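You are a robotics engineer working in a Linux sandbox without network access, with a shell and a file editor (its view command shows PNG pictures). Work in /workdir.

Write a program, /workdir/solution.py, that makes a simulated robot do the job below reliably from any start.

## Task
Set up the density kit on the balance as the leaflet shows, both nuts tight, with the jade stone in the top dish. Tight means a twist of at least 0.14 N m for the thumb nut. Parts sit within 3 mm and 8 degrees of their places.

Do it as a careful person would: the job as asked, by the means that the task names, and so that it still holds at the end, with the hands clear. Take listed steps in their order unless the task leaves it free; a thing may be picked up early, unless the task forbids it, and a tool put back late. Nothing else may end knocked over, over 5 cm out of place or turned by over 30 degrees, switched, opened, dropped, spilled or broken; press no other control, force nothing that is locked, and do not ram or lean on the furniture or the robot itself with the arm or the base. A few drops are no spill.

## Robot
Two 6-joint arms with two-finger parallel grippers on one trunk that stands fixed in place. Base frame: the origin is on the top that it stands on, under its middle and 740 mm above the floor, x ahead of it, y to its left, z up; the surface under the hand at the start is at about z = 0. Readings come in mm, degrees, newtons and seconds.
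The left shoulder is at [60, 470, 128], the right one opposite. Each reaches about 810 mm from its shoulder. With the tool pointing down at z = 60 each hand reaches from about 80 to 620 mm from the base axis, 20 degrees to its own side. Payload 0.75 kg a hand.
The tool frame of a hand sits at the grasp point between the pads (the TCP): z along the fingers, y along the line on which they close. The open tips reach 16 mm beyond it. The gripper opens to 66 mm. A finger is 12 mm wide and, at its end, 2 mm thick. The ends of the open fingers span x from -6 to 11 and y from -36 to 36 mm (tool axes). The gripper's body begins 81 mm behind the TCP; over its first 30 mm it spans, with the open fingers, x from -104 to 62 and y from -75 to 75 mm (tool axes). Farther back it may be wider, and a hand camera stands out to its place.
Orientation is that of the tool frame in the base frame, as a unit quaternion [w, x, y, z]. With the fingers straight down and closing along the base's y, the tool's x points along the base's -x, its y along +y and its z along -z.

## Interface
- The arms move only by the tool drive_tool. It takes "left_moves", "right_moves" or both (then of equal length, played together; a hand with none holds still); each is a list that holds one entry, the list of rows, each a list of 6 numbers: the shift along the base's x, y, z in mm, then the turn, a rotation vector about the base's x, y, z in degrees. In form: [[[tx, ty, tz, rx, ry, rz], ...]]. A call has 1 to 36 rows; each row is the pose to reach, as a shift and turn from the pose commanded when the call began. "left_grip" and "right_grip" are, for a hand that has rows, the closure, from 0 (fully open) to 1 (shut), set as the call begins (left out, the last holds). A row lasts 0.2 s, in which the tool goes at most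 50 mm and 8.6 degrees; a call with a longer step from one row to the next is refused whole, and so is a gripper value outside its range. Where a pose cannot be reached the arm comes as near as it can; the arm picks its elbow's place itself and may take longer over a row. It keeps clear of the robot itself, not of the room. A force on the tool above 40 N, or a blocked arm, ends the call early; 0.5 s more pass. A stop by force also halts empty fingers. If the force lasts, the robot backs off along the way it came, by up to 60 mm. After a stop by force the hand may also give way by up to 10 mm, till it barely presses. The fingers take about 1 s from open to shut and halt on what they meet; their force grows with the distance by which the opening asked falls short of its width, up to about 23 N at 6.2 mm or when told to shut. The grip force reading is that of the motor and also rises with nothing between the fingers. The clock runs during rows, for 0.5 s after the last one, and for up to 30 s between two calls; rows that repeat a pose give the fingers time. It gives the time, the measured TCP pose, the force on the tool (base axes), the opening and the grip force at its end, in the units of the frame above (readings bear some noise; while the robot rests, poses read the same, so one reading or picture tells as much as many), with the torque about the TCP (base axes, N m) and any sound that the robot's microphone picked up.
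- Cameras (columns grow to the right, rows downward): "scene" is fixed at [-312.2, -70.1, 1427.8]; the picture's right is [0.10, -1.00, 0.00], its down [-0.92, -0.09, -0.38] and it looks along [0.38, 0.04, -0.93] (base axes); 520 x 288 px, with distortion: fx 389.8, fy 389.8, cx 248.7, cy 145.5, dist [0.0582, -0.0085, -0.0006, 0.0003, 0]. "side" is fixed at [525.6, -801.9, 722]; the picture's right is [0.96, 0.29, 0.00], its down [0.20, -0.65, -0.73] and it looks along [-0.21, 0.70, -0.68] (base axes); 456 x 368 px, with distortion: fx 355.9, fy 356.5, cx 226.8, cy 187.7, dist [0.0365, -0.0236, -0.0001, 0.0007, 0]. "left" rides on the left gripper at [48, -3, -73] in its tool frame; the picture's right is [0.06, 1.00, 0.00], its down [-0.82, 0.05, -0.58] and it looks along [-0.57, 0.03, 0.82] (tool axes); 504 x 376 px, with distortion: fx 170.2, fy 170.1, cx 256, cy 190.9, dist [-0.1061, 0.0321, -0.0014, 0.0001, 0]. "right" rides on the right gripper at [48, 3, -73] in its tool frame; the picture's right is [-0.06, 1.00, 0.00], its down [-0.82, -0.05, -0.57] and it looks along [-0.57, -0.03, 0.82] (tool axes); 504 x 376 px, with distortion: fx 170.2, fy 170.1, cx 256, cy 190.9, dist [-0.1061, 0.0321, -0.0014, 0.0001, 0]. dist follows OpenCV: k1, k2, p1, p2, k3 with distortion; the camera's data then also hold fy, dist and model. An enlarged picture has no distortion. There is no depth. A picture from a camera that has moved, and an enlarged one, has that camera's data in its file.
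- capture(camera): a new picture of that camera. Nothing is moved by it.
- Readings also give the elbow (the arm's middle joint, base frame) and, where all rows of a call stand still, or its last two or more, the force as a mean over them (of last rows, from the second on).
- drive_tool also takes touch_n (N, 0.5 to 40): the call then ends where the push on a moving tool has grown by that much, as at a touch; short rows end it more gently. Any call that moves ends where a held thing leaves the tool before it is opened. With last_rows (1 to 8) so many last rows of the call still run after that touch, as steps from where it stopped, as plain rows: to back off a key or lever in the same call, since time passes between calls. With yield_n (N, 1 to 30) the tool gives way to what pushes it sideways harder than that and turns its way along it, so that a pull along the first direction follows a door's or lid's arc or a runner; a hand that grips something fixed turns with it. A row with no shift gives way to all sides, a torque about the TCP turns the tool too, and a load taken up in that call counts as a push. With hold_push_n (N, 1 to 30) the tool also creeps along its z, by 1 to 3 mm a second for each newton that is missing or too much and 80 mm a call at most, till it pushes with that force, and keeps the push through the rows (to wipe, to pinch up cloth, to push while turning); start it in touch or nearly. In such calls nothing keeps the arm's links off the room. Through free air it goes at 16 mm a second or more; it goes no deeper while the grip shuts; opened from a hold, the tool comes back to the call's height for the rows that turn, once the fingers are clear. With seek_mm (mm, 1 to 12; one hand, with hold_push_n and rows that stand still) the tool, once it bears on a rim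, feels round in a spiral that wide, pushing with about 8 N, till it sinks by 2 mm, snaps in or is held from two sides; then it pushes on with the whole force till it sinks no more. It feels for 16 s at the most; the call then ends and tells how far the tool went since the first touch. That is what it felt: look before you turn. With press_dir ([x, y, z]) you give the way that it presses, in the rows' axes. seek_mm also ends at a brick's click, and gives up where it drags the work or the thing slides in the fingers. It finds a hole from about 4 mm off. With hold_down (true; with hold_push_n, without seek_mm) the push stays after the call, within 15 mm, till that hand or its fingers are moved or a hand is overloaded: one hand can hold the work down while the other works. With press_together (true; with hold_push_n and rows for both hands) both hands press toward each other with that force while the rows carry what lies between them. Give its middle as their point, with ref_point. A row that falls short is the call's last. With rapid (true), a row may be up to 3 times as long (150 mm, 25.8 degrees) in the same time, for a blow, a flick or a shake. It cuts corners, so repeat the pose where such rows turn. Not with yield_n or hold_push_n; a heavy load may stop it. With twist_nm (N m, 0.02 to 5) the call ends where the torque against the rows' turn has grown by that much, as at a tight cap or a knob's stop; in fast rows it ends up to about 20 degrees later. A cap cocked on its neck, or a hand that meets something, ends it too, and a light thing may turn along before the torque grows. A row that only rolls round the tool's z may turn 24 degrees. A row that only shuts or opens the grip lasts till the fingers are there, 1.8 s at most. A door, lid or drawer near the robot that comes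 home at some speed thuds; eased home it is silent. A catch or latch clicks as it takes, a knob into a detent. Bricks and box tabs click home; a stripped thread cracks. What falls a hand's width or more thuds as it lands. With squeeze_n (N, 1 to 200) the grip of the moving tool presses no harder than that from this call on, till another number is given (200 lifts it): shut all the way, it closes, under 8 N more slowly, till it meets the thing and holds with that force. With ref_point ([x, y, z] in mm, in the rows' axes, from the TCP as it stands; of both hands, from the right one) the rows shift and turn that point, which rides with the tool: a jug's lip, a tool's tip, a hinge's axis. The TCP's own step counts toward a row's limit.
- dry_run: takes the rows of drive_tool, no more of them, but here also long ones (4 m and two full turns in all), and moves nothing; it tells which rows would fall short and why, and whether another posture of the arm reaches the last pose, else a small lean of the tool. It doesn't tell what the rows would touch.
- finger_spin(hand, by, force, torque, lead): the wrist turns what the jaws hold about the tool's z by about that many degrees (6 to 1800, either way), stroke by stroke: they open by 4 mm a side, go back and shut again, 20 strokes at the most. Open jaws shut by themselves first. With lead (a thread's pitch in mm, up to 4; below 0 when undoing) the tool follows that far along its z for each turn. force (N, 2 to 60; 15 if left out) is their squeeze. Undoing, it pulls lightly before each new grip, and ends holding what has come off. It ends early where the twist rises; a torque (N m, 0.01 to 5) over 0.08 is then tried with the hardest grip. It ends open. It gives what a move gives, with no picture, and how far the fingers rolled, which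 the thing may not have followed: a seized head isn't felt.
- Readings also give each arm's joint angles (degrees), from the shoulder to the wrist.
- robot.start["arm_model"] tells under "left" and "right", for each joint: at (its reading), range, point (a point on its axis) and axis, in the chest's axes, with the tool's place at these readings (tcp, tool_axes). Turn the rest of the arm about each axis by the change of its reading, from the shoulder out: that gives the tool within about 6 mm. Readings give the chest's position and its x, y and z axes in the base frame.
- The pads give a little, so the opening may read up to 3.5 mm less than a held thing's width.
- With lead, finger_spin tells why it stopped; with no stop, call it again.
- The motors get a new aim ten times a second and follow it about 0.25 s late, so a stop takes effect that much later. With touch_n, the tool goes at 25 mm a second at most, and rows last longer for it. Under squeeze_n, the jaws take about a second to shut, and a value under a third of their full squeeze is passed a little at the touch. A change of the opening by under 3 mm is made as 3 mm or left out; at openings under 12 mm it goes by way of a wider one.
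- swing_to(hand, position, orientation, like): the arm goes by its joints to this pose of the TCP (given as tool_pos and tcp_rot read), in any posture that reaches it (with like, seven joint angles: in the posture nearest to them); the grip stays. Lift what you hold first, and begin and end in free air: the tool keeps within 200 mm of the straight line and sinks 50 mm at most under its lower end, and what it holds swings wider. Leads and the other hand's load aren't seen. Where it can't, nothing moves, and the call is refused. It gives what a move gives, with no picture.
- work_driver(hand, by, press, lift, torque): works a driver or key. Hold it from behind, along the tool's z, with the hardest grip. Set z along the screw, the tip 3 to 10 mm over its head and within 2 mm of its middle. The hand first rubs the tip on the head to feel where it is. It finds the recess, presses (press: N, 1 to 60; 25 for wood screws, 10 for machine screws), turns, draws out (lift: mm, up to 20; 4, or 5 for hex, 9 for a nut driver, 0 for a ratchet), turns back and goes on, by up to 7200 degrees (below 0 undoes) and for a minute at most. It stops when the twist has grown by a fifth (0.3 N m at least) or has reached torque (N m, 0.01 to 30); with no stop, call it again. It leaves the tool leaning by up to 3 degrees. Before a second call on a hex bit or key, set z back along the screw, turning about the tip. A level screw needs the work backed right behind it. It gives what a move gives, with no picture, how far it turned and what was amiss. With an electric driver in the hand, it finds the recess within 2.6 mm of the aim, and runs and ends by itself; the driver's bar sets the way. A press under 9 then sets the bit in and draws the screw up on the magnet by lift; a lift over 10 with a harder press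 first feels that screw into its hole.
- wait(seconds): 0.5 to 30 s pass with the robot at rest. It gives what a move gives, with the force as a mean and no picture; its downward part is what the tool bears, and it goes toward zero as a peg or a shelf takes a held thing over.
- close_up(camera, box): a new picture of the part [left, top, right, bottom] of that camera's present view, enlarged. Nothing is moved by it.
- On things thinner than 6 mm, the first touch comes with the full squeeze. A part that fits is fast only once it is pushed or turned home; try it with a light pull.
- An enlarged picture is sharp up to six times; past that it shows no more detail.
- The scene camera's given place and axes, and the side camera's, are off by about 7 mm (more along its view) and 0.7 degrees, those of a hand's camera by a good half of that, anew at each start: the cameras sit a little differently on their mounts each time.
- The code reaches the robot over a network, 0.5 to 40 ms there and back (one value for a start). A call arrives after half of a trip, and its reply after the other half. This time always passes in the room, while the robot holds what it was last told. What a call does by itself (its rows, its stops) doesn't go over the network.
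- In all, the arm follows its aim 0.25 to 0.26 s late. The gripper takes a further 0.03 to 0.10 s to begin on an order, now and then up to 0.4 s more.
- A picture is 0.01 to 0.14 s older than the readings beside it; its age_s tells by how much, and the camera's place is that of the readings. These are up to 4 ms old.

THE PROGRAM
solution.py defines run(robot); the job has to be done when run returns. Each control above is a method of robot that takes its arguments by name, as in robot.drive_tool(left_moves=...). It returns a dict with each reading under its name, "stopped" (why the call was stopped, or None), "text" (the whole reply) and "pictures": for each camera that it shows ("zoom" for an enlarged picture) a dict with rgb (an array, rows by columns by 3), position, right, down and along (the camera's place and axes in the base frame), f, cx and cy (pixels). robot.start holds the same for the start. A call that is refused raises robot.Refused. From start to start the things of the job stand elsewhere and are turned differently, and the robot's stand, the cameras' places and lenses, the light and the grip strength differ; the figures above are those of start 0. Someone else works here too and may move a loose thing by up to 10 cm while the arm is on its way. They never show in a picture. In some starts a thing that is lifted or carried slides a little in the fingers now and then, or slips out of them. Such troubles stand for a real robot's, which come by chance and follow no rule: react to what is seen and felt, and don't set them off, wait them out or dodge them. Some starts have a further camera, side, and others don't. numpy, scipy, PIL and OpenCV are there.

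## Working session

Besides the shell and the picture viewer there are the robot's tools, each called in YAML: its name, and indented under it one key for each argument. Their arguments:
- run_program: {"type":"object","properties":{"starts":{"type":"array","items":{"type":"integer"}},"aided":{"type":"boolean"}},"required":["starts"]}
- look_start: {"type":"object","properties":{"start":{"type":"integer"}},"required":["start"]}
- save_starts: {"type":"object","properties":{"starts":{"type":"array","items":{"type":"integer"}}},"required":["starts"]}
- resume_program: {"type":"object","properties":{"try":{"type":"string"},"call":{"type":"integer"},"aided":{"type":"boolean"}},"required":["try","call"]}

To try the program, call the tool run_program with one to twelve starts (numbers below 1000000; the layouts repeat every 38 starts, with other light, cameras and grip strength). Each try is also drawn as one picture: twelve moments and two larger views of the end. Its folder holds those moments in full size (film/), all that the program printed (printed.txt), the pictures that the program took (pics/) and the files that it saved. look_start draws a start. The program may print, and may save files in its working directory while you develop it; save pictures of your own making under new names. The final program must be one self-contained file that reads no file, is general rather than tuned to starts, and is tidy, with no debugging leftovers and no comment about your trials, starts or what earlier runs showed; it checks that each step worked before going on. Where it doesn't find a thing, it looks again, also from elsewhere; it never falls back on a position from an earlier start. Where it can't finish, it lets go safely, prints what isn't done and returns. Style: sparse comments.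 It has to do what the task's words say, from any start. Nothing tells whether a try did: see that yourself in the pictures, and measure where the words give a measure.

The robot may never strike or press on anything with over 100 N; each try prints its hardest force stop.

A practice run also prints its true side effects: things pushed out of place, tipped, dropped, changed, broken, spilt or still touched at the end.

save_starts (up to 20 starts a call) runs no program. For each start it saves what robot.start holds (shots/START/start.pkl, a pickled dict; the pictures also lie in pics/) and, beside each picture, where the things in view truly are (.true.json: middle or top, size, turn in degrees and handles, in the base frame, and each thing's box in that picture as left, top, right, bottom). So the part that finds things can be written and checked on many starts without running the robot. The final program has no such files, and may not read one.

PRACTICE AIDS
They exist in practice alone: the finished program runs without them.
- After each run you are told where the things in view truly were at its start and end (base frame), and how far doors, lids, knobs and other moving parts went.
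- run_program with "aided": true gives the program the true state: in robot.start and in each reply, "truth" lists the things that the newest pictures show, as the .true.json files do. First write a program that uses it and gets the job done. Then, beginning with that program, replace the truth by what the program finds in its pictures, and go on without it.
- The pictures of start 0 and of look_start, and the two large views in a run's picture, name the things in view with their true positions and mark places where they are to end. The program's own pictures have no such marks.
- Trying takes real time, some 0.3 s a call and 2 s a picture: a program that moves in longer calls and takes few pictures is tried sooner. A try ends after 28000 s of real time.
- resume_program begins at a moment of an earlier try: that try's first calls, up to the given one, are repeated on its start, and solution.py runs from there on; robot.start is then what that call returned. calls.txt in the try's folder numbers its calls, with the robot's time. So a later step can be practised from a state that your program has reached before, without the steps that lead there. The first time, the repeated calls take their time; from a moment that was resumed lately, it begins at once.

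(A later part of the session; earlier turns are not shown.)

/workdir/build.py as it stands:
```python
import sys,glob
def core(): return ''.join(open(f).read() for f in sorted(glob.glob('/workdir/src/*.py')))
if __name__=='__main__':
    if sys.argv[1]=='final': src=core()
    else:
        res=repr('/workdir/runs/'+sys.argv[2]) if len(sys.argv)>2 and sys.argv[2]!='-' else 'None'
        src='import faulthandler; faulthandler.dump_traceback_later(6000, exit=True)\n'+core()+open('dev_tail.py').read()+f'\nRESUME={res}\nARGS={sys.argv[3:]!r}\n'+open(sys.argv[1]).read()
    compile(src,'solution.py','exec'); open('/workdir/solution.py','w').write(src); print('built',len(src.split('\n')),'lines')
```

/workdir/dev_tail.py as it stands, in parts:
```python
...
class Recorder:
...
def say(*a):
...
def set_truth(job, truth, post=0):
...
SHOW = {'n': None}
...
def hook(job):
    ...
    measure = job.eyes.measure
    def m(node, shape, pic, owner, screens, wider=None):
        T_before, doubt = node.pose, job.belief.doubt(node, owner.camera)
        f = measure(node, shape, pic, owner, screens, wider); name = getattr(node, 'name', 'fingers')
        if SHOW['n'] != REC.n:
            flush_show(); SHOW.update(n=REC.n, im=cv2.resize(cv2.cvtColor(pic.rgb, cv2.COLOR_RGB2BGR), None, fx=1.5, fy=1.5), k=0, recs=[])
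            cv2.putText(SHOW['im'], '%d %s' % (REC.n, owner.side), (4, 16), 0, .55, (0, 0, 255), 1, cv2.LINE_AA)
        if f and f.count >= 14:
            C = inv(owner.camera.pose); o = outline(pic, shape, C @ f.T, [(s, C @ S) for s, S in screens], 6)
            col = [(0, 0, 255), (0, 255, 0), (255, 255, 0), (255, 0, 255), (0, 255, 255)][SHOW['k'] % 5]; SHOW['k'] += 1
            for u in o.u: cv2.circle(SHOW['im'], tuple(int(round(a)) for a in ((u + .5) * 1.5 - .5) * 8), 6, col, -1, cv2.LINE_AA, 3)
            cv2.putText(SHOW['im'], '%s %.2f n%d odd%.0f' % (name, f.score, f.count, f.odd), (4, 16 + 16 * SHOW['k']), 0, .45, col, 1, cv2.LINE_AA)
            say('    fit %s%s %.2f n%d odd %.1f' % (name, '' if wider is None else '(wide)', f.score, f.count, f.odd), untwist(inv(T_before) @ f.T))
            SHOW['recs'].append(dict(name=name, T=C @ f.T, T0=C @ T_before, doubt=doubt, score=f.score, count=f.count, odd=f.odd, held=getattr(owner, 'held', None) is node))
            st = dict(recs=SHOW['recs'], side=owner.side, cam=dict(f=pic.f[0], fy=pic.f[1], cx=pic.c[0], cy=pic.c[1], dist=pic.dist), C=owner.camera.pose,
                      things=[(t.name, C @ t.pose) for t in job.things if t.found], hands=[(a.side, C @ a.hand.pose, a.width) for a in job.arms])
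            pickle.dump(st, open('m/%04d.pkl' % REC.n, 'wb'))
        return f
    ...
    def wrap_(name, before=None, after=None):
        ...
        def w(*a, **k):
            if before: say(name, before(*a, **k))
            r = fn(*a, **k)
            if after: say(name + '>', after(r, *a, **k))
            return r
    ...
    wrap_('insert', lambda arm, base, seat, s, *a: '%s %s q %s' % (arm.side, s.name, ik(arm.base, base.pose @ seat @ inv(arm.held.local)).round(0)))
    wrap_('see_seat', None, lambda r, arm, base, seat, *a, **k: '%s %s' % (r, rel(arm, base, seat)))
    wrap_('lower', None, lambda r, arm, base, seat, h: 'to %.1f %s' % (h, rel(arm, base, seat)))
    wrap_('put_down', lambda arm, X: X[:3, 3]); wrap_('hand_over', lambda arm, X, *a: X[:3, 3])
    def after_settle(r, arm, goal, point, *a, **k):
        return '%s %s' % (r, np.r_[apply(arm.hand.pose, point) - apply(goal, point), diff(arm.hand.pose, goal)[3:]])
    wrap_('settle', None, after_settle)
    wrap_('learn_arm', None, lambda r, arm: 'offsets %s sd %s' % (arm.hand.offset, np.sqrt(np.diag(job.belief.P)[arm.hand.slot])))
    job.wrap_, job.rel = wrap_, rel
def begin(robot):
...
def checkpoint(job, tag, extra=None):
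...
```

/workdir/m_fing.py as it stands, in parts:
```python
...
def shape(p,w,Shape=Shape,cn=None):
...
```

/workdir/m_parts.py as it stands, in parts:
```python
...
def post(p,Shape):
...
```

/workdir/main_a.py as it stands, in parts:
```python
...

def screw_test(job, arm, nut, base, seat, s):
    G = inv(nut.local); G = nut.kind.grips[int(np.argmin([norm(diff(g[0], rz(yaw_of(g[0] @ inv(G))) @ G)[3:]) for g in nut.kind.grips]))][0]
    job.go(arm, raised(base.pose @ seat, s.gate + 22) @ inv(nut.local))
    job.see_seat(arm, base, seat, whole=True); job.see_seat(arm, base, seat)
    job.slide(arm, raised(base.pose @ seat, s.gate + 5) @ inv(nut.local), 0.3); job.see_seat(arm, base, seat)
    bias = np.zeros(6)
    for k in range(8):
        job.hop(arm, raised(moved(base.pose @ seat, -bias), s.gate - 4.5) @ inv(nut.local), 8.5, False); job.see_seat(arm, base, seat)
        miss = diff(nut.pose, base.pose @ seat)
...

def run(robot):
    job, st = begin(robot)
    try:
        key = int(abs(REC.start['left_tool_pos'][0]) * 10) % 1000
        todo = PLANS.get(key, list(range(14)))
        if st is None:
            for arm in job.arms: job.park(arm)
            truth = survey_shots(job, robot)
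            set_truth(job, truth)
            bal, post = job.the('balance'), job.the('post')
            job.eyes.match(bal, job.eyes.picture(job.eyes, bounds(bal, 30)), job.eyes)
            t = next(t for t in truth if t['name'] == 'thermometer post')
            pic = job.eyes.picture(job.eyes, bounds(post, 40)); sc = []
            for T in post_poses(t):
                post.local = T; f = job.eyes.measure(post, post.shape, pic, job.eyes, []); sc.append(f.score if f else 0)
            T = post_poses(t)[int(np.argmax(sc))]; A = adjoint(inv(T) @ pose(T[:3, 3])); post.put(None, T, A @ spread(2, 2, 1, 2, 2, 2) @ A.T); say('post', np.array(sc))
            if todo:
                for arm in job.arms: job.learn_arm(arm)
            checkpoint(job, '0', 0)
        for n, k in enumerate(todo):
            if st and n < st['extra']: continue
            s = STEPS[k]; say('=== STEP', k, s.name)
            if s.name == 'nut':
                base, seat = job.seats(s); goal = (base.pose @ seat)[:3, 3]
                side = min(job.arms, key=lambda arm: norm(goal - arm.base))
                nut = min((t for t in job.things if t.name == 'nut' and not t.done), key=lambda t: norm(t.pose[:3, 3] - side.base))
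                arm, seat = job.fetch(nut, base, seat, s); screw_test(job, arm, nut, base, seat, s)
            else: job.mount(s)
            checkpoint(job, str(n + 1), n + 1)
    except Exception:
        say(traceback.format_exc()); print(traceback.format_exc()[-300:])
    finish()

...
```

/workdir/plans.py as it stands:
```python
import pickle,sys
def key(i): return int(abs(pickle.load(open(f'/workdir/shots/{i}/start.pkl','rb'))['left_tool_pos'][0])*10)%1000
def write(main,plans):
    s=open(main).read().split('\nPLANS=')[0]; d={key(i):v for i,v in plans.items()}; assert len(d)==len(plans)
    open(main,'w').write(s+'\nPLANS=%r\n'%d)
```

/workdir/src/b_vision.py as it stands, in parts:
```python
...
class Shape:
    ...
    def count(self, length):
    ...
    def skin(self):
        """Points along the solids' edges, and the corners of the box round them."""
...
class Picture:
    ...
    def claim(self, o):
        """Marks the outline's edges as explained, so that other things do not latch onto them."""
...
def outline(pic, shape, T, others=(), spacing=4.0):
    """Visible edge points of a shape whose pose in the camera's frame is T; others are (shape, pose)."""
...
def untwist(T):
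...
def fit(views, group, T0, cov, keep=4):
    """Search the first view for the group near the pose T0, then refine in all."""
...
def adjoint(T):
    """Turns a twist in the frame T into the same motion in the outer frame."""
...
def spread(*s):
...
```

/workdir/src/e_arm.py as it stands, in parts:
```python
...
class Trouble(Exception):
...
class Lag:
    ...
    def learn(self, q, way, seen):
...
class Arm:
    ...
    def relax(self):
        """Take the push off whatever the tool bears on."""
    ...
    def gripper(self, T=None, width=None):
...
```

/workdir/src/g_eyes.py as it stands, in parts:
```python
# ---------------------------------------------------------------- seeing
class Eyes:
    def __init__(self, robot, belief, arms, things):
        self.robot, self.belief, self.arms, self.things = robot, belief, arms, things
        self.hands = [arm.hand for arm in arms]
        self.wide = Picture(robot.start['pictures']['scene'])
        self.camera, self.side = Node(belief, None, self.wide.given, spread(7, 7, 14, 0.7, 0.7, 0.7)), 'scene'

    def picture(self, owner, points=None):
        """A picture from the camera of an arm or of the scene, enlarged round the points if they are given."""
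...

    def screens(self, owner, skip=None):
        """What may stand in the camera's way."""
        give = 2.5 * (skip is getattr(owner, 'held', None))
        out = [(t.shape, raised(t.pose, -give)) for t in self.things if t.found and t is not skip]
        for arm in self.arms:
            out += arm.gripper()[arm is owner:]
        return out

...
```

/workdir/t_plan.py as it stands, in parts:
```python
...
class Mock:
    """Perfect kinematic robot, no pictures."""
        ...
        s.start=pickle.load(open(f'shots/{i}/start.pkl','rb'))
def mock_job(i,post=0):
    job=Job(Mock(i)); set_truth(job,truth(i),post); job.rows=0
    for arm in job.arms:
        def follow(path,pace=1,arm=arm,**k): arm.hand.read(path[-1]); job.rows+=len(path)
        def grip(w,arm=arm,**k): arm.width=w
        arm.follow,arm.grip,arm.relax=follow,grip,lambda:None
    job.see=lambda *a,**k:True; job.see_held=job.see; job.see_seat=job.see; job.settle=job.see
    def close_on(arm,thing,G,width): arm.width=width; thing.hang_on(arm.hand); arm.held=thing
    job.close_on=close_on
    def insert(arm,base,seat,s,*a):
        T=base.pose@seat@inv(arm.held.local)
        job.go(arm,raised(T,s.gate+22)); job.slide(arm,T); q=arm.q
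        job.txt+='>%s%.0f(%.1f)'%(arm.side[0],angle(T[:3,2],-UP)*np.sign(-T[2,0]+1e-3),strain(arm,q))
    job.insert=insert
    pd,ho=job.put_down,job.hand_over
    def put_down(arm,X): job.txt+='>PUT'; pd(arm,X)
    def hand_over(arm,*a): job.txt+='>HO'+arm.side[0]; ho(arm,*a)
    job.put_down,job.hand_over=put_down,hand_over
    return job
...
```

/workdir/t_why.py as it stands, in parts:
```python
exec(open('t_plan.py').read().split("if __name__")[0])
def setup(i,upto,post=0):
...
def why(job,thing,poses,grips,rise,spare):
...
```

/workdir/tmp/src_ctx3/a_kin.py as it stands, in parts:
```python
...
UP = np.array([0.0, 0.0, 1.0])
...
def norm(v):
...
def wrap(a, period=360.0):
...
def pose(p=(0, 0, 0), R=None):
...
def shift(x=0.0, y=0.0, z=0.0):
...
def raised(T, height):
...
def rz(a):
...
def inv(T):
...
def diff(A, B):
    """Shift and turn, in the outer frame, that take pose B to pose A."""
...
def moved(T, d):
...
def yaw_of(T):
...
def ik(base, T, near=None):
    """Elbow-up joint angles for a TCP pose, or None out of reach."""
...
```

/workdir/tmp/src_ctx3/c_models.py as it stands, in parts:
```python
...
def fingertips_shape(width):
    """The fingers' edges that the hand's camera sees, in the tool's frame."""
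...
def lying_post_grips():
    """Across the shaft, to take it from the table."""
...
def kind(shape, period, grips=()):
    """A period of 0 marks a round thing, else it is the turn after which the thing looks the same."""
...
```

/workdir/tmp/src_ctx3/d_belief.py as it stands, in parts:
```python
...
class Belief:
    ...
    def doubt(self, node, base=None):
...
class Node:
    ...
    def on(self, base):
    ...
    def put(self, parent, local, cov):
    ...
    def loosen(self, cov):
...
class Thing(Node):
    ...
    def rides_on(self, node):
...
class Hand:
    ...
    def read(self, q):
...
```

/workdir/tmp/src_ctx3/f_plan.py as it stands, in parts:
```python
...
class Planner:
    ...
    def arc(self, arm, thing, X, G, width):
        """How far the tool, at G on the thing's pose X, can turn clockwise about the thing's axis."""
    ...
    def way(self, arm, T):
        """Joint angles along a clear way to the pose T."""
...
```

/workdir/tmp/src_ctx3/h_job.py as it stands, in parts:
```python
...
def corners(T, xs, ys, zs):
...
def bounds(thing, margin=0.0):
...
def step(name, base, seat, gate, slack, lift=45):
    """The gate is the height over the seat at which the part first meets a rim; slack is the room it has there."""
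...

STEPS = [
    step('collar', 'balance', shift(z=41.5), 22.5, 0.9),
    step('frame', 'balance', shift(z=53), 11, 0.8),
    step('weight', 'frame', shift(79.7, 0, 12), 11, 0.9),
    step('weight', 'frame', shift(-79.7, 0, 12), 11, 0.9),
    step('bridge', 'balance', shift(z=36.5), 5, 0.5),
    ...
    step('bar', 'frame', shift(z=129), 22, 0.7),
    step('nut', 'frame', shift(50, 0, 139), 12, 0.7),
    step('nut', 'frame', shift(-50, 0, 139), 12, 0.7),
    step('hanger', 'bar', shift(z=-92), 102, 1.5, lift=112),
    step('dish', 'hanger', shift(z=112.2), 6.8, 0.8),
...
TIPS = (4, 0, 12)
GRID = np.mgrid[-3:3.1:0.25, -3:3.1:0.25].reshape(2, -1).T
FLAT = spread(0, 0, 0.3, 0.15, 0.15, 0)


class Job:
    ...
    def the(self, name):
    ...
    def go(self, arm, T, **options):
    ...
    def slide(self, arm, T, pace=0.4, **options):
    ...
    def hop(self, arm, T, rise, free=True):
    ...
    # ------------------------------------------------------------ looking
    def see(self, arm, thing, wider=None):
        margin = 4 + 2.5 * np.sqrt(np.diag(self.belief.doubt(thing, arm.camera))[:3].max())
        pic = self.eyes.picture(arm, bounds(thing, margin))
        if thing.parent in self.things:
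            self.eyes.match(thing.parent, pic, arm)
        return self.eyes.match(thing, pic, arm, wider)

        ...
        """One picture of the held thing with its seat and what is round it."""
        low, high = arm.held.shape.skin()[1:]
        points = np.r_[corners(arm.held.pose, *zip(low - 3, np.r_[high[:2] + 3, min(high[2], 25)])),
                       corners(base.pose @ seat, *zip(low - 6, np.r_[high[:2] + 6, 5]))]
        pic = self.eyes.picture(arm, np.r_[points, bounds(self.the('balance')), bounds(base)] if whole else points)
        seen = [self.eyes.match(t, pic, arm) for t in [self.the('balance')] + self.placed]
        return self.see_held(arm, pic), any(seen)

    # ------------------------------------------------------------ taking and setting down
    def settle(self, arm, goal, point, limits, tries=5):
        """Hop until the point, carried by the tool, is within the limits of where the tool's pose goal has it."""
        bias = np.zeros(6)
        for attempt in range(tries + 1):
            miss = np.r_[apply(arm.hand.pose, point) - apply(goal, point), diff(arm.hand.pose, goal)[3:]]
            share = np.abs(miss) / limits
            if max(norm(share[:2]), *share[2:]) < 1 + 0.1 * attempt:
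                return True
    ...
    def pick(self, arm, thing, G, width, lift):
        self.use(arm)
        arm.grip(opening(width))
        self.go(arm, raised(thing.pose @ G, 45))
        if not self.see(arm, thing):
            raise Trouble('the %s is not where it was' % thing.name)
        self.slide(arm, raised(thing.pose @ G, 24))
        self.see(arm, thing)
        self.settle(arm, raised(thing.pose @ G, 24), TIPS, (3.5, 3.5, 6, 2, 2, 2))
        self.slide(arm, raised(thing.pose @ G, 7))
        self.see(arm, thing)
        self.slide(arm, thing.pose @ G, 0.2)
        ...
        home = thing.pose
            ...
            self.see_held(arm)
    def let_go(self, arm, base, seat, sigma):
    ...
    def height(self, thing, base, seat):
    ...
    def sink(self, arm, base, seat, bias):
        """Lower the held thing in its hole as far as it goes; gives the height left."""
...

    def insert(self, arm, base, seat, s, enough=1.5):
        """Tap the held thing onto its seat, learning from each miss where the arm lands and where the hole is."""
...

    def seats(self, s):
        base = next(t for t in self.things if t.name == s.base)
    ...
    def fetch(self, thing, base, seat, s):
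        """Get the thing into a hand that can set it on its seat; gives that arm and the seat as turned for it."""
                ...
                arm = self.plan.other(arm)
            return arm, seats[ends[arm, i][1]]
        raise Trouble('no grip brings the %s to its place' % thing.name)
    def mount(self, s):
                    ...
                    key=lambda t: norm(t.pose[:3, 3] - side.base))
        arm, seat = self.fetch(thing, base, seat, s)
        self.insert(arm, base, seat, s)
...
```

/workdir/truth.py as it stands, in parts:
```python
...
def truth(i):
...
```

```bash
cd /workdir; python3 - <<'E'
def sub(f,a,b,n=1):
    s=open(f).read(); assert s.count(a)>=1,(f,a); assert n==0 or s.count(a)==n,(f,a,s.count(a)); open(f,'w').write(s.replace(a,b))
s=open('src/g_eyes.py').read()
i=s.index('    def screens(');
s=s[:i]+'''    def screens(self, owner, skip=()):
        """What may stand in the camera's way. A held thing may seem to dip into what it bears on."""
        give = 2.5 * any(t.parent in self.hands for t in skip)
        out = [(t.shape, raised(t.pose, -give)) for t in self.things if t.found and t not in skip]
        for arm in self.arms:
            out += arm.gripper()[arm is owner:]
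        return out

    def measure(self, node, group, pic, owner, screens, wider=0):
        cov = 2 * self.belief.doubt(node, owner.camera) + spread(0.3, 0.3, 0.3, 0.2, 0.2, 0.2) + wider
        found = fit([(pic, owner.camera.pose, screens)], group, node.pose, cov)
        if found:
            found.pull = (found.H + np.linalg.inv(cov)) @ untwist(inv(node.pose) @ found.T)
        return found

    def accept(self, node, found, owner):
        """Take in a fit, trusting it no further than the shapes are right."""
        to_eye = inv(node.pose) @ owner.camera.pose[:, 3]
        model = spread(0.05, 0.05, 0.05, 0.06, 0.06, 0.06)
        model[:3, :3] += 0.003 ** 2 * np.outer(to_eye[:3], to_eye[:3])
        cap = np.linalg.inv(np.eye(6) + found.H @ model)
        self.belief.learn(self.belief.between(node, owner.camera), cap @ found.H, cap @ found.pull)

    def catch_up(self, thing, pic, owner, wider):
        """Follow the thing, with all that rides on it, if it fits clearly better elsewhere within the range wider."""
        members = [thing] + [t for t in self.things if t.found and t.rides_on(thing)]
        group, screens = [(t.shape, t.on(thing)) for t in members], self.screens(owner, members)
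        near, far = (self.measure(thing, group, pic, owner, screens, w) for w in (0, wider))
        if far and far.count > 25 and far.score > max(GOOD_FIT, near.score + 0.04 if near and near.odd < 25 else 0):
            thing.loosen(wider)
            far.H = far.H / 2
            far.pull = far.pull / 2
            self.accept(thing, far, owner)

    def match(self, thing, pic, owner, wider=None):
        """Fit the thing in the picture: True, False, or None where too little of it shows."""
        if wider is not None:
            self.catch_up(thing, pic, owner, wider)
        found = self.measure(thing, [(thing.shape, np.eye(4))], pic, owner, self.screens(owner, [thing]))
        if found is None or found.count < 14:
            return None
        if found.score < GOOD_FIT or found.odd > 25:
            return False
        self.accept(thing, found, owner)
        C = inv(owner.camera.pose)
        still = [(t.shape, C @ t.pose) for t in self.things if t.found and t is not thing and t.parent not in self.hands]
        pic.claim(outline(pic, thing.shape, C @ found.T, still))
        return True

    def calibrate(self, arm):
        """Find the camera's place on the hand from the fingers in its picture."""
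        found = self.measure(arm.hand, [(fingertips_shape(arm.width), np.eye(4))], self.picture(arm), arm, [])
        if found and found.score > 0.5:
            self.accept(arm.hand, found, arm)
            return True
        return False
'''
s=s.replace('class Eyes:','GOOD_FIT = 0.4\n\n\nclass Eyes:')
open('src/g_eyes.py','w').write(s)

f='src/h_job.py'; s=open(f).read()
def between(s,a,b,new):
    i=s.index(a); j=s.index(b,i) if b else len(s); return s[:i]+new+s[j:]
s=s.replace("""    step('nut', 'frame', shift(50, 0, 139), 12, 0.7),
    step('nut', 'frame', shift(-50, 0, 139), 12, 0.7),
""","""    step('nut', 'frame', shift(50, 0, 139 + THREAD), 12 - THREAD, 0.7),
    step('nut', 'frame', shift(-50, 0, 139 + THREAD), 12 - THREAD, 0.7),
""").replace("STEPS = [","THREAD, PITCH, TIGHT = 4.8, 0.8, 0.21\nSTEPS = [")
s=s.replace("FLAT = spread(0, 0, 0.3, 0.15, 0.15, 0)\n","FLAT = spread(0, 0, 0.3, 0.15, 0.15, 0)\nROCKING = spread(0.3, 0.3, 0.4, 2.5, 2.5, 1)\n")
s=between(s,"    def see(self","    # ------------------------------------------------------------ taking",'''    def see(self, arm, thing, doubt=0.0):
        """Look at a thing that stands somewhere, perhaps up to some times doubt (mm) off where it is believed."""
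        margin = 4 + 2.5 * (doubt + np.sqrt(np.diag(self.belief.doubt(thing, arm.camera))[:3].max()))
        pic = self.eyes.picture(arm, bounds(thing, margin))
        wider = spread(doubt, doubt, 0.7 * doubt, 1, 1, doubt / 2) if doubt else None
        if thing.parent in self.things:
            self.eyes.match(thing.parent, pic, arm, wider)
        return self.eyes.match(thing, pic, arm, wider)

    def see_held(self, arm, pic=None, jolt=1):
        thing = arm.held
        A = adjoint(inv(thing.local) @ shift(4, 0, 10))
        thing.loosen(A @ spread(0.1, 0.02, 0.1, 0.05, 0.25 * jolt, 0.05) @ A.T)
        pic = pic or self.eyes.picture(arm, bounds(thing, 8))
        return self.eyes.match(thing, pic, arm, A @ spread(2, 0.2, 2, 1, 5, 1) @ A.T)

    def see_kit(self, arm, points):
        """Fit the balance and all that is on it in one picture; gives the picture and what fitted."""
        pic, seen = self.eyes.picture(arm, points), {}
        for thing in [self.the('balance')] + self.placed:
            rocks = thing.name == 'frame'
            if thing.parent:
                thing.loosen(spread(0.03, 0.03, 0.03, *[0.12 if rocks else 0.04] * 3))
            seen[thing] = self.eyes.match(thing, pic, arm, ROCKING if rocks else None)
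        return pic, seen

    def see_seat(self, arm, base, seat, whole=False, jolt=1):
        """One picture of the held thing with its seat and what is round it."""
        low, high = arm.held.shape.skin()[1:]
        reach = np.maximum(high[:2] + 6, (32, 20) if base.name == 'frame' else 0)
        points = [corners(arm.held.pose, *zip(low - 3, np.r_[high[:2] + 3, min(high[2], 25)])),
                  corners(base.pose @ seat, *zip(np.r_[-reach, -6], np.r_[reach, 5]))]
        if whole:
            points += [bounds(self.the('balance')), bounds(base), bounds(arm.held)]
        pic, seen = self.see_kit(arm, np.vstack(points))
        return self.see_held(arm, pic, jolt), any(seen.values())

''')
s=s.replace("""        if not self.see(arm, thing):
            raise Trouble('the %s is not where""","""        if not self.see(arm, thing, 7):
            raise Trouble('the %s is not where""")
s=between(s,"    def insert(","    def seats(",'''    def tap(self, arm, base, seat, s):
        """Tap the held thing onto its seat, learning from each miss where the arm lands and where the hole is."""
        thing = arm.held
        level, bias, odds, taps = s.gate, np.zeros(6), None, 0
        for _ in range(16):
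            if odds is None:
                odds = (1 + (GRID ** 2).sum(1) / 0.7) ** -2.2
            aside = np.r_[max(GRID, key=lambda p: odds @ np.exp(-((GRID - p) ** 2).sum(1) / 0.7)), 0, 0, 0, 0]
            low = max(level - 4.5, -2)
            self.hop(arm, raised(moved(base.pose @ seat, aside - bias), low) @ inv(thing.local), level + 4 - low, False)
            self.see_seat(arm, base, seat, jolt=3)
            miss, now = diff(thing.pose, base.pose @ seat), self.height(thing, base, seat)
            if now < level - 2 or now < 1.5:
                level = now if now < 0.8 else self.sink(arm, base, seat, bias - aside)
                if level < 1.5:
                    return True
                odds = None
            else:
                taps += 1
                bias += max(0.4, 0.9 - 0.2 * taps) * np.clip(miss - aside, -2.5, 2.5) * (1, 1, 0, 0, 0, thing.kind.period > 0)
                odds = odds * (1 - 0.7 * np.exp(-((GRID - miss[:2]) ** 2).sum(1) / (2 * s.slack ** 2)))
        return False

    def insert(self, arm, base, seat, s):
        thing = arm.held
        self.go(arm, raised(base.pose @ seat, s.gate + 22) @ inv(thing.local))
        for _ in range(3):
            self.see_seat(arm, base, seat, whole=True, jolt=4)
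            self.see_seat(arm, base, seat)
            self.slide(arm, raised(base.pose @ seat, s.gate + 5) @ inv(thing.local), 0.3)
            self.see_seat(arm, base, seat)
            if self.tap(arm, base, seat, s):
                return
            self.slide(arm, raised(arm.hand.pose, s.gate + 22 - self.height(thing, base, seat)), 0.3)
        raise Trouble('the %s does not go in' % thing.name)

    # ------------------------------------------------------------ the nuts
    def swivel(self, arm, X, H, start, end, **options):
        """Turn the tool, at H on the pose X, clockwise down the thread; gives how far it went and why it stopped."""
        before, path = arm.hand.pose, [arm.q]
        for a in np.linspace(start, end, int(abs(end - start) / 5) + 2)[1:]:
            path.append(ik(arm.base, X @ shift(z=-PITCH * a / 360) @ rz(-a) @ H, path[-1]))
            if path[-1] is None:
                raise Trouble('the %s arm does not reach that far' % arm.side)
        stopped = arm.follow(path[1:], **options)
        return wrap(-yaw_of(arm.hand.pose @ inv(before)) - 155) + 155, stopped

    def tighten(self, arm, X):
        """Turn on in small steps while the nut resists; gives how far, and whether it bore the full twist twice."""
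        H, total, firm = inv(X) @ arm.hand.pose, 0, 0
        for k in range(8):
            total += self.swivel(arm, X, H, 5 * k, 5 * k + 5, free=False)[0]
            firm += arm.twist > TIGHT and arm.width > 15
            if firm == 2 or k > 1 and arm.twist < 0.11:
                break
        return total, firm == 2

    def screw(self, arm, base, seat, G):
        """Run the held nut down its thread stroke by stroke, and tighten it."""
        nut, total, stopped = arm.held, 0, None
        span, full = self.plan.arc(arm, nut, base.pose @ seat, G, 36), 360 * THREAD / PITCH
        for _ in range(int(1.6 * full / max(span, 20)) + 4):
            X = base.pose @ seat @ pose((inv(seat) @ nut.on(base))[:3, 3])
            H, turned, tight = inv(X) @ arm.hand.pose, 0, False
            if stopped:
                turned, tight = self.tighten(arm, X)
            if not tight and turned < span:
                more, stopped = self.swivel(arm, X, H, turned, span, free=False, twist_nm=0.1)
                turned += more
                if arm.width > 15 and (stopped or arm.twist > 0.15) and turned < span:
                    more, tight = self.tighten(arm, X)
                    turned += more
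                stopped = stopped or arm.twist > 0.15
            total += turned
            arm.relax()
            arm.held = None
            arm.grip(36)
            nut.put(base, seat @ shift(z=-THREAD * min(total / full, 1)), spread(0.25, 0.25, 0.5, 0.5, 0.5, 0.1))
            if tight and total > 0.75 * full:
                return
            X = base.pose @ nut.local
            self.swivel(arm, X, G, turned, 0)
            pic, _ = self.see_kit(arm, corners(nut.pose, (-35, 35), (-25, 25), (-12, 20)))
            if not self.eyes.match(nut, pic, arm):
                raise Trouble('the nut is not on its stud')
            self.settle(arm, base.pose @ seat @ pose((inv(seat) @ nut.on(base))[:3, 3]) @ G, TIPS, (1.5, 1.5, 1.4, 1.5, 1.5, 3))
            arm.grip(0)
        raise Trouble('the nut does not get tight')

    # ------------------------------------------------------------ one part from its place to its seat
''')
s=s.replace("return arm, seats[ends[arm, i][1]]","return arm, grips[i][0], seats[ends[arm, i][1]]")
s=between(s,"        arm, seat = self.fetch(thing",None,'''        arm, G, seat = self.fetch(thing, base, seat, s)
        self.insert(arm, base, seat, s)
        if s.name == 'nut':
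            self.screw(arm, base, seat, G)
            self.slide(arm, raised(arm.hand.pose, 30))
        else:
            self.let_go(arm, base, seat, (s.slack / 2, s.slack / 2, 0.5, 0.5, 0.5, 1))
        pic, _ = self.see_kit(arm, bounds(thing, 25))
        self.eyes.match(thing, pic, arm, spread(2, 2, 2, 3, 3, 3))
        thing.done = True
        self.placed.append(thing)
''')
open(f,'w').write(s)

f='dev_tail.py'; s=open(f).read()
s=s.replace("def m(node, shape, pic, owner, screens, wider=None):","def m(node, group, pic, owner, screens, wider=0):")
s=s.replace("f = measure(node, shape, pic, owner, screens, wider); name = getattr(node, 'name', 'fingers')","f = measure(node, group, pic, owner, screens, wider); name = getattr(node, 'name', 'fingers'); shape = group[0][0]\n        if sys._getframe(2).f_code.co_name == 'catch_up' or sys._getframe(1).f_code.co_name == 'catch_up':\n            SHOW['cu'] = SHOW.get('cu', [])[-1:] + [f]\n            a = SHOW['cu'][0]\n            if np.ndim(wider) and f and f.count > 25 and f.score > max(GOOD_FIT, a.score + .04 if a and a.odd < 25 else 0): say('    CATCH UP %s %.2f -> %.2f n%d' % (name, a.score if a else 0, f.score, f.count), untwist(inv(T_before) @ f.T))\n            return f")
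s=s.replace("'' if wider is None else '(wide)'","''")
s=s.replace("    job.wrap_, job.rel","""    wrap_('swivel', None, lambda r, arm, X, H, a, b, **k: '%.0f..%.0f went %.0f twist %.2f w %.1f F %s %s' % (a, b, r[0], arm.twist, arm.width, arm.reply[arm.side + '_force'], (r[1] or '')[:90]))
    wrap_('see_kit', None, lambda r, arm, *a: 'frame %s' % untwist(inv(STEPS[1].seat) @ job.the('frame').on(job.the('balance')) @ rz(180 * (abs(yaw_of(job.the('frame').local)) > 90))) if job.the('frame').done and not arm.held else '')
    job.wrap_, job.rel""")
s=s.replace("            if after: say(name + '>', after(r, *a, **k))","            if after and after(r, *a, **k): say(name + '>', after(r, *a, **k))")
open(f,'w').write(s)
f='main_a.py'; s=open(f).read()
s=between(s,"def screw_test","def run(","")
s=between(s,"            if s.name == 'nut':","            checkpoint(job, str","            job.mount(s)\n")
s=s.replace("job.eyes.measure(post, post.shape, pic","job.eyes.measure(post, [(post.shape, np.eye(4))], pic")
open(f,'w').write(s)
f='t_plan.py'; s=open(f).read()
s=s.replace("job=Job(Mock(i)); set_truth(job,truth(i),post)","job=Job(Mock(i)); set_truth(job,all_truth(i),post)")
s=s.replace("def mock_job","""def all_truth(i):
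    import glob
    f=sorted(glob.glob(f'runs/*_start{i}/survey.pkl')); T=pickle.load(open(f[-1],'rb'))['truth'] if f else []
    for t in truth(i):
        if not any(u['name']==t['name'] and norm(np.subtract(u['centre'],t['centre']))<15 for u in T): T.append(t)
    if not any(t['name']=='leaflet' for t in T): T.append(dict(name='leaflet',centre=[625,0,133],yaw=-90,foot_top_z=[0,265]))
    return T
def mock_job""")
s=s.replace("    job.insert=insert\n","""    job.insert=insert
    def screw(arm,base,seat,G):
        job.txt+='span%d'%job.plan.arc(arm,arm.held,base.pose@seat,G,36); arm.held.put(base,seat@shift(z=-THREAD),np.eye(6)); arm.held=None; arm.width=36
    job.screw=screw; job.see_kit=lambda *a:(None,{}); job.eyes.match=lambda *a:True
""")
open(f,'w').write(s)
E
(python3 t_plan.py 0 1 2 3 4 5 6 7 8 9 > tmp/p1.txt 2>&1 &  python3 t_plan.py 10 11 12 13 14 15 16 17 18 19 > tmp/p2.txt 2>&1; wait); cat tmp/p1.txt tmp/p2.txt | cut -c1-420
```

```text
0 25s  coll>r40(0.5) fram>l30(0.3) weig>l40(0.3) weig>r40(0.6) brid>r20(0.1)[9s] beak>r0(0.0) post>HOr>l40(0.8) ther>r20(0.0) bar>l30(0.1) nut>r12(0.4)span160 nut>r0(0.3)span290 hang>r30(0.0) dish>r10(0.0) jade>r30(0.0)
1 39s  coll>r10(0.0) fram>l10(0.1) weig>PUT>l40(0.5)[8s] weig>r40(0.6) brid>l10(0.1) beak>l0(0.1)[7s] post>HOr>l-10(0.4) ther>r20(0.0) bar>l10(0.0) nut>r12(0.4)span165 nut>r-10(0.3)span290 hang>r30(0.0) dish>r40(0.0) jade>l20(0.0)
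2 49s  coll>r10(0.0) fram>l20(0.4) weig>r50(0.9)[6s] weig>r40(0.5)[10s] brid>l20(0.6) beak>r5(0.0) post>PUT>HOr>l40(0.9)[9s] ther>r20(0.0) bar>r30(0.1) nut>r18(0.6)span150 nut>r-0(0.4)span295 hang>r30(0.0) dish>r-20(0.2) jade>l30(0.1)
3 42s  coll>r10(0.0) fram>l30(0.0) weig>r40(0.5)[7s] weig>r-35(0.3)[10s] brid>l20(0.0) beak>PUT>r0(0.0) post>HOl>r20(0.0) ther>r20(0.0) bar>PUT>r20(0.1) nut>r0(0.4)span295 nut>r18(0.2)span145 hang>r30(0.0) dish>r20(0.0) jade>r20(0.0)
4 47s  coll>r0(0.0) fram>l20(0.0) weig>l40(0.4) weig>l50(0.6)[6s] brid>l10(0.0)[6s] beak>PUT>r0(0.1) post>PUT>HOl>r20(0.1) ther>r20(0.0) bar>PUT>r20(0.1) nut>r0(0.4)span290 nut>r37(0.3)span135[8s] hang>r30(0.0) dish>r20(0.0) jade>l30(0.1)
5 50s  coll>r-10(0.0) fram>l20(0.0) weig>r50(0.6) weig>r40(0.5)[7s] brid>l10(0.0)[9s] beak>l5(0.7)[6s] post>PUT>HOl>r20(0.1)[9s] ther>r20(0.0) bar>PUT>r30(0.1) nut>r12(0.5)span160 nut>r0(0.3)span290 hang>r30(0.1) dish>r30(0.0) jade>r10(0.0)
6 33s  coll>r20(0.0) fram>l10(0.1) weig>l40(0.5)[9s] weig>r40(0.5) brid>l10(0.1)[6s] beak>l5(0.1) post!!!no grip brings the post to its place ther>r20(0.0) bar>l20(0.0) nut!!!no grip brings the nut to its place nut>r-10(0.3)span290 hang>r30(0.0) dish>r20(0.0) jade>l20(0.0)
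7 40s  coll>r10(0.0) fram>l30(0.2) weig>PUT>l40(0.4)[9s] weig>r-35(1.7) brid>l20(0.2)[7s] beak>PUT>r-0(0.0) post>PUT>HOr>l30(0.2) ther>r20(0.0) bar>l40(0.4) nut>r24(0.3)span125 nut>r-0(0.3)span290 hang>r30(0.0) dish>r40(0.0) jade>l40(0.1)
8 48s  coll>r10(0.0) fram>l40(0.1) weig>r40(0.5) weig>r50(0.7)[12s] brid>l30(0.0)[7s] beak>PUT>r0(0.0) post>PUT>HOr>l30(0.1) ther>r20(0.0) bar>PUT>r20(0.0) nut>r-10(0.2)span285[6s] nut>r18(0.2)span145 hang>r30(0.0) dish>r40(0.0) jade>l40(0.8)
9 35s  coll>l20(0.0) fram>l10(0.0) weig>l40(0.5)[8s] weig>r40(0.3) brid>l10(0.0) beak>l0(0.2)[7s] post>HOr>l10(0.0) ther>r40(0.0) bar>l10(0.0) nut>l0(0.4)span290 nut>r30(0.6)span115 hang>r50(0.1) dish>r40(0.0) jade>l20(0.0)
10 40s  coll>l20(0.0) fram>l20(0.0) weig>r40(0.6)[6s] weig>r40(0.6)[7s] brid>l10(0.0)[8s] beak>PUT>r0(0.0) post>PUT>HOr>l20(0.0) ther>r20(0.0) bar>PUT>r20(0.1) nut>r-10(0.0)span200 nut>r18(0.3)span270 hang>r20(0.0) dish>r20(0.0) jade>l30(0.0)
11 27s  coll>r10(0.0) fram>l10(0.0) weig>r40(0.4)[7s] weig!!!no grip brings the weight to its place brid>l10(0.0) beak>l0(0.2) post>HOr>l20(0.0) ther>r40(0.2) bar>l20(0.4) nut>l30(0.4)span175 nut>r37(0.6)span105 hang>r40(0.1) dish>l40(0.0) jade>l20(0.0)
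12 31s  coll>l20(0.0) fram>l20(0.1) weig>l40(0.4)[8s] weig>r40(0.5) brid>l10(0.1) beak>l10(0.4) post>HOr>l30(0.2) ther>r20(0.0) bar>l20(0.1) nut>l24(0.2)span145 nut>r0(0.5)span290 hang>r30(0.0) dish>r20(0.0) jade>l30(0.0)
13 35s  coll>r10(0.0) fram>l30(0.2) weig>PUT>l40(0.4)[9s] weig>r40(0.5) brid>r10(0.0)[7s] beak>PUT>r0(0.0) post>HOr>l40(0.4) ther>r20(0.0) bar>l30(0.1) nut>r30(0.3)span135 nut>r6(0.2)span275 hang>r30(0.0) dish>r20(0.0) jade>r40(0.0)
14 39s  coll>r10(0.0) fram>l20(0.1) weig>l40(0.4) weig>r40(0.6) brid>l20(0.1) beak>l10(0.8)[7s] post>HOr>l30(0.3) ther>r20(0.0) bar>l20(0.2) nut>r24(0.4)span160 nut>r18(0.2)span265 hang>r30(0.0) dish>r20(0.0) jade>l30(0.0)
15 45s  coll>r10(0.0) fram>l30(0.6) weig>l40(0.3)[12s] weig>r40(0.4)[7s] brid>r10(0.0)[7s] beak>PUT>r5(0.7)[8s] post>HOr>l40(0.5) ther>r30(0.0) bar>l40(0.4) nut>r37(0.9)span105 nut>r12(0.4)span155 hang>r40(0.0) dish>r30(0.0) jade>r40(0.0)
16 44s  coll>r10(0.0) fram>l40(0.1) weig>r-35(0.2) weig>r-35(0.1)[7s] brid>r10(0.0)[8s] beak>r5(0.0)[6s] post>HOr>l30(0.1) ther>r20(0.0) bar>PUT>r20(0.1) nut>r0(0.4)span295 nut>r-10(0.2)span285[6s] hang>r20(0.0) dish>r30(0.0) jade>r20(0.0)
17 51s  coll>r20(0.0) fram>l10(0.0) weig>l40(0.5)[7s] weig>r40(0.5)[8s] brid>l10(0.0)[6s] beak>l5(0.0)[8s] post>HOl>r30(0.2) ther>r20(0.0) bar>l10(0.0) nut>l24(0.3)span235 nut>r0(0.5)span290 hang>r30(0.0) dish>l20(0.0)[6s] jade>l10(0.0)
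18 38s  coll>r10(0.0) fram>l30(0.6) weig>r50(0.6) weig>r-35(0.4)[10s] brid!!!the left arm finds no clear way beak>PUT>r0(0.0)[6s] post>HOl>r10(0.0) ther>r20(0.0) bar>l30(0.1) nut>r-10(0.3)span295 nut>r0(0.3)span285 hang>r20(0.0) dish>r-20(0.1) jade>r30(0.2)
19 42s  coll>r10(0.0) fram>l30(0.7) weig>PUT>l40(0.3)[10s] weig>r40(0.6) brid>r10(0.0)[11s] beak>PUT>r-0(0.0) post>PUT>HOl>r10(0.0) ther>r20(0.0) bar>l40(0.1) nut>r12(0.5)span155 nut>r6(0.3)span290 hang>r30(0.0) dish>r10(0.0) jade>l40(0.0)
```

```bash
cd /workdir; python3 t_why.py 3 11; python3 t_why.py 9 6; python3 - <<'E'
exec(open('t_why.py').read().split("if __name__=='__main__':\n  k=")[0])
for i in (6,11,18):
    print(i,[(t['name'][-7:],t['centre'][:2],t['yaw']) for t in all_truth(i)])
job=setup(6,6); th=job.the('post'); print(th.pose.round(2))
why(job,th,[th.pose],[g for g in lying_post_grips() if (th.pose@g[0])[2,2]<-.8],45,18)
E
```

```text
11 weight at [ 520. -224.    0.] seat [412.  40.  65.] yaw -166
    left -35:R -20:R -10:R 0:R 10:R 20:R 30:R 40:R 50:R
    right -35:C -20:C -10:C 0:C 10:C 20:C 30:C 40:C 50:C
   ->
    left -35:1.7 -20:C -10:C 0:C 10:C 20:C 30:C 40:2.5 50:0.6
    right -35:C -20:C -10:R 0:R 10:R 20:C 30:C 40:C 50:3.2
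6 nut at [ 528. -218.    0.] seat [288.  40. 197.] yaw 98
    left -10:R 0:R 6:R 12:R 18:R 24:R 30:R 37:R
    right -10:C 0:C 6:C 12:C 18:C 24:C 30:C 37:C
6 nut at [ 172. -368.    0.] seat [288.  40. 197.] yaw 98
    left -10:R 0:R 6:R 12:R 18:R 24:R 30:R 37:R
    right -10:0.0 0:R 6:1.3 12:0.9 18:0.6 24:0.7 30:0.7 37:0.8
   ->
    left -10:0.3 0:0.4 6:0.1 12:0.0 18:0.0 24:0.0 30:0.0 37:0.0
    right -10:R 0:R 6:R 12:R 18:0.5 24:0.0 30:0.0 37:0.0
6 [('balance', [315.0, -7.0], 98.0), (' collar', [324.0, -217.0], 148.0), ('g frame', [410.0, 245.0], -90.0), ('rweight', [334.0, -422.0], 168.0), ('rweight', [76.0, -170.0], 159.0), (' bridge', [339.0, 207.0], -179.0), (' beaker', [231.0, 198.0], -30.0), ('er post', [351.0, -312.0], 26.0), ('mometer', [417.0, -238.0], -88.0), ('oss bar', [128.0, 225.0], -111.0), (' hanger', [419.0, -295.0], -88.0), ('ng dish', [208.0, -196.0], -13.0), ('e stone', [272.0, 304.0], 15.0), ('umb nut', [528.0, -218.0], -1.0), ('umb nut', [172.0, -368.0], 12.0), (' holder', [423.0, -243.0], -88.0), ('leaflet', [625, 0], -90)]
11 [('balance', [330.0, 40.0], -166.0), (' collar', [287.0, -384.0], 96.0), ('g frame', [401.0, 281.0], -86.0), ('rweight', [482.0, -43.0], -45.0), ('rweight', [520.0, -224.0], 125.0), (' bridge', [311.0, 254.0], 174.0), (' beaker', [147.0, 196.0], -165.0), ('er post', [151.0, -274.0], -96.0), ('mometer', [403.0, -229.0], -84.0), ('oss bar', [392.0, 443.0], -177.0), (' hanger', [409.0, -286.0], -84.0), ('ng dish', [62.0, -58.0], 0.0), ('e stone', [230.0, 266.0], 4.0), ('umb nut', [285.0, -260.0], -147.0), ('umb nut', [115.0, -182.0], 180.0), (' holder', [410.0, -233.0], -84.0), ('leaflet', [625, 0], -90)]
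18 [('balance', [255.0, -100.0], -90.0), (' collar', [405.0, -164.0], -166.0), ('g frame', [360.0, 169.0], -98.0), ('rweight', [117.0, -43.0], -16.0), ('rweight', [360.0, -414.0], -88.0), (' bridge', [266.0, 361.0], -39.0), (' beaker', [121.0, 183.0], -137.0), ('er post', [417.0, -37.0], -1.0), ('mometer', [395.0, -295.0], -85.0), ('oss bar', [288.0, 120.0], -91.0), (' hanger', [400.0, -352.0], -85.0), ('ng dish', [100.0, -343.0], -5.0), ('e stone', [218.0, 182.0], -129.0), ('umb nut', [195.0, -409.0], -140.0), ('umb nut', [124.0, -289.0], 119.0), ('leaflet', [560.0, -93.0], -89.0), (' holder', [402.0, -300.0], -85.0)]
[[   0.     -0.9     0.44  345.86]
 [   0.     -0.44   -0.9  -271.12]
 [   1.      0.      0.      4.9 ]
 [   0.      0.      0.      1.  ]]
    left -25:R -25:R 0:R 0:R 15:R 15:R 30:R 30:R -25:R -25:R 0:R 0:R 15:R 15:R 30:R 30:R
    right -25:C -25:C 0:C 0:C 15:C 15:C 30:C 30:C -25:C -25:C 0:C 0:C 15:C 15:C 30:C 30:C
```

```bash
cd /workdir; python3 -c "
import plans; plans.write('main_a.py',{0:[1,8,11,12,13],1:[1,4,5,8,11,12,13],5:[1,2,3,8,9],9:[1,8,10],10:[1,4,5,6,7],14:[1,2,3,8,10],16:[1,8,11,12,13],17:[0,1,2,3,4],2:[4,6,7],15:[1,8,9],12:[1,8,11,12,13],19:[1,8,10]})"; python3 build.py main_a.py - 0; python3 -m pyflakes solution.py 2>&1 | head
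```

```text
built 1989 lines
python3.13: No module named pyflakes
```

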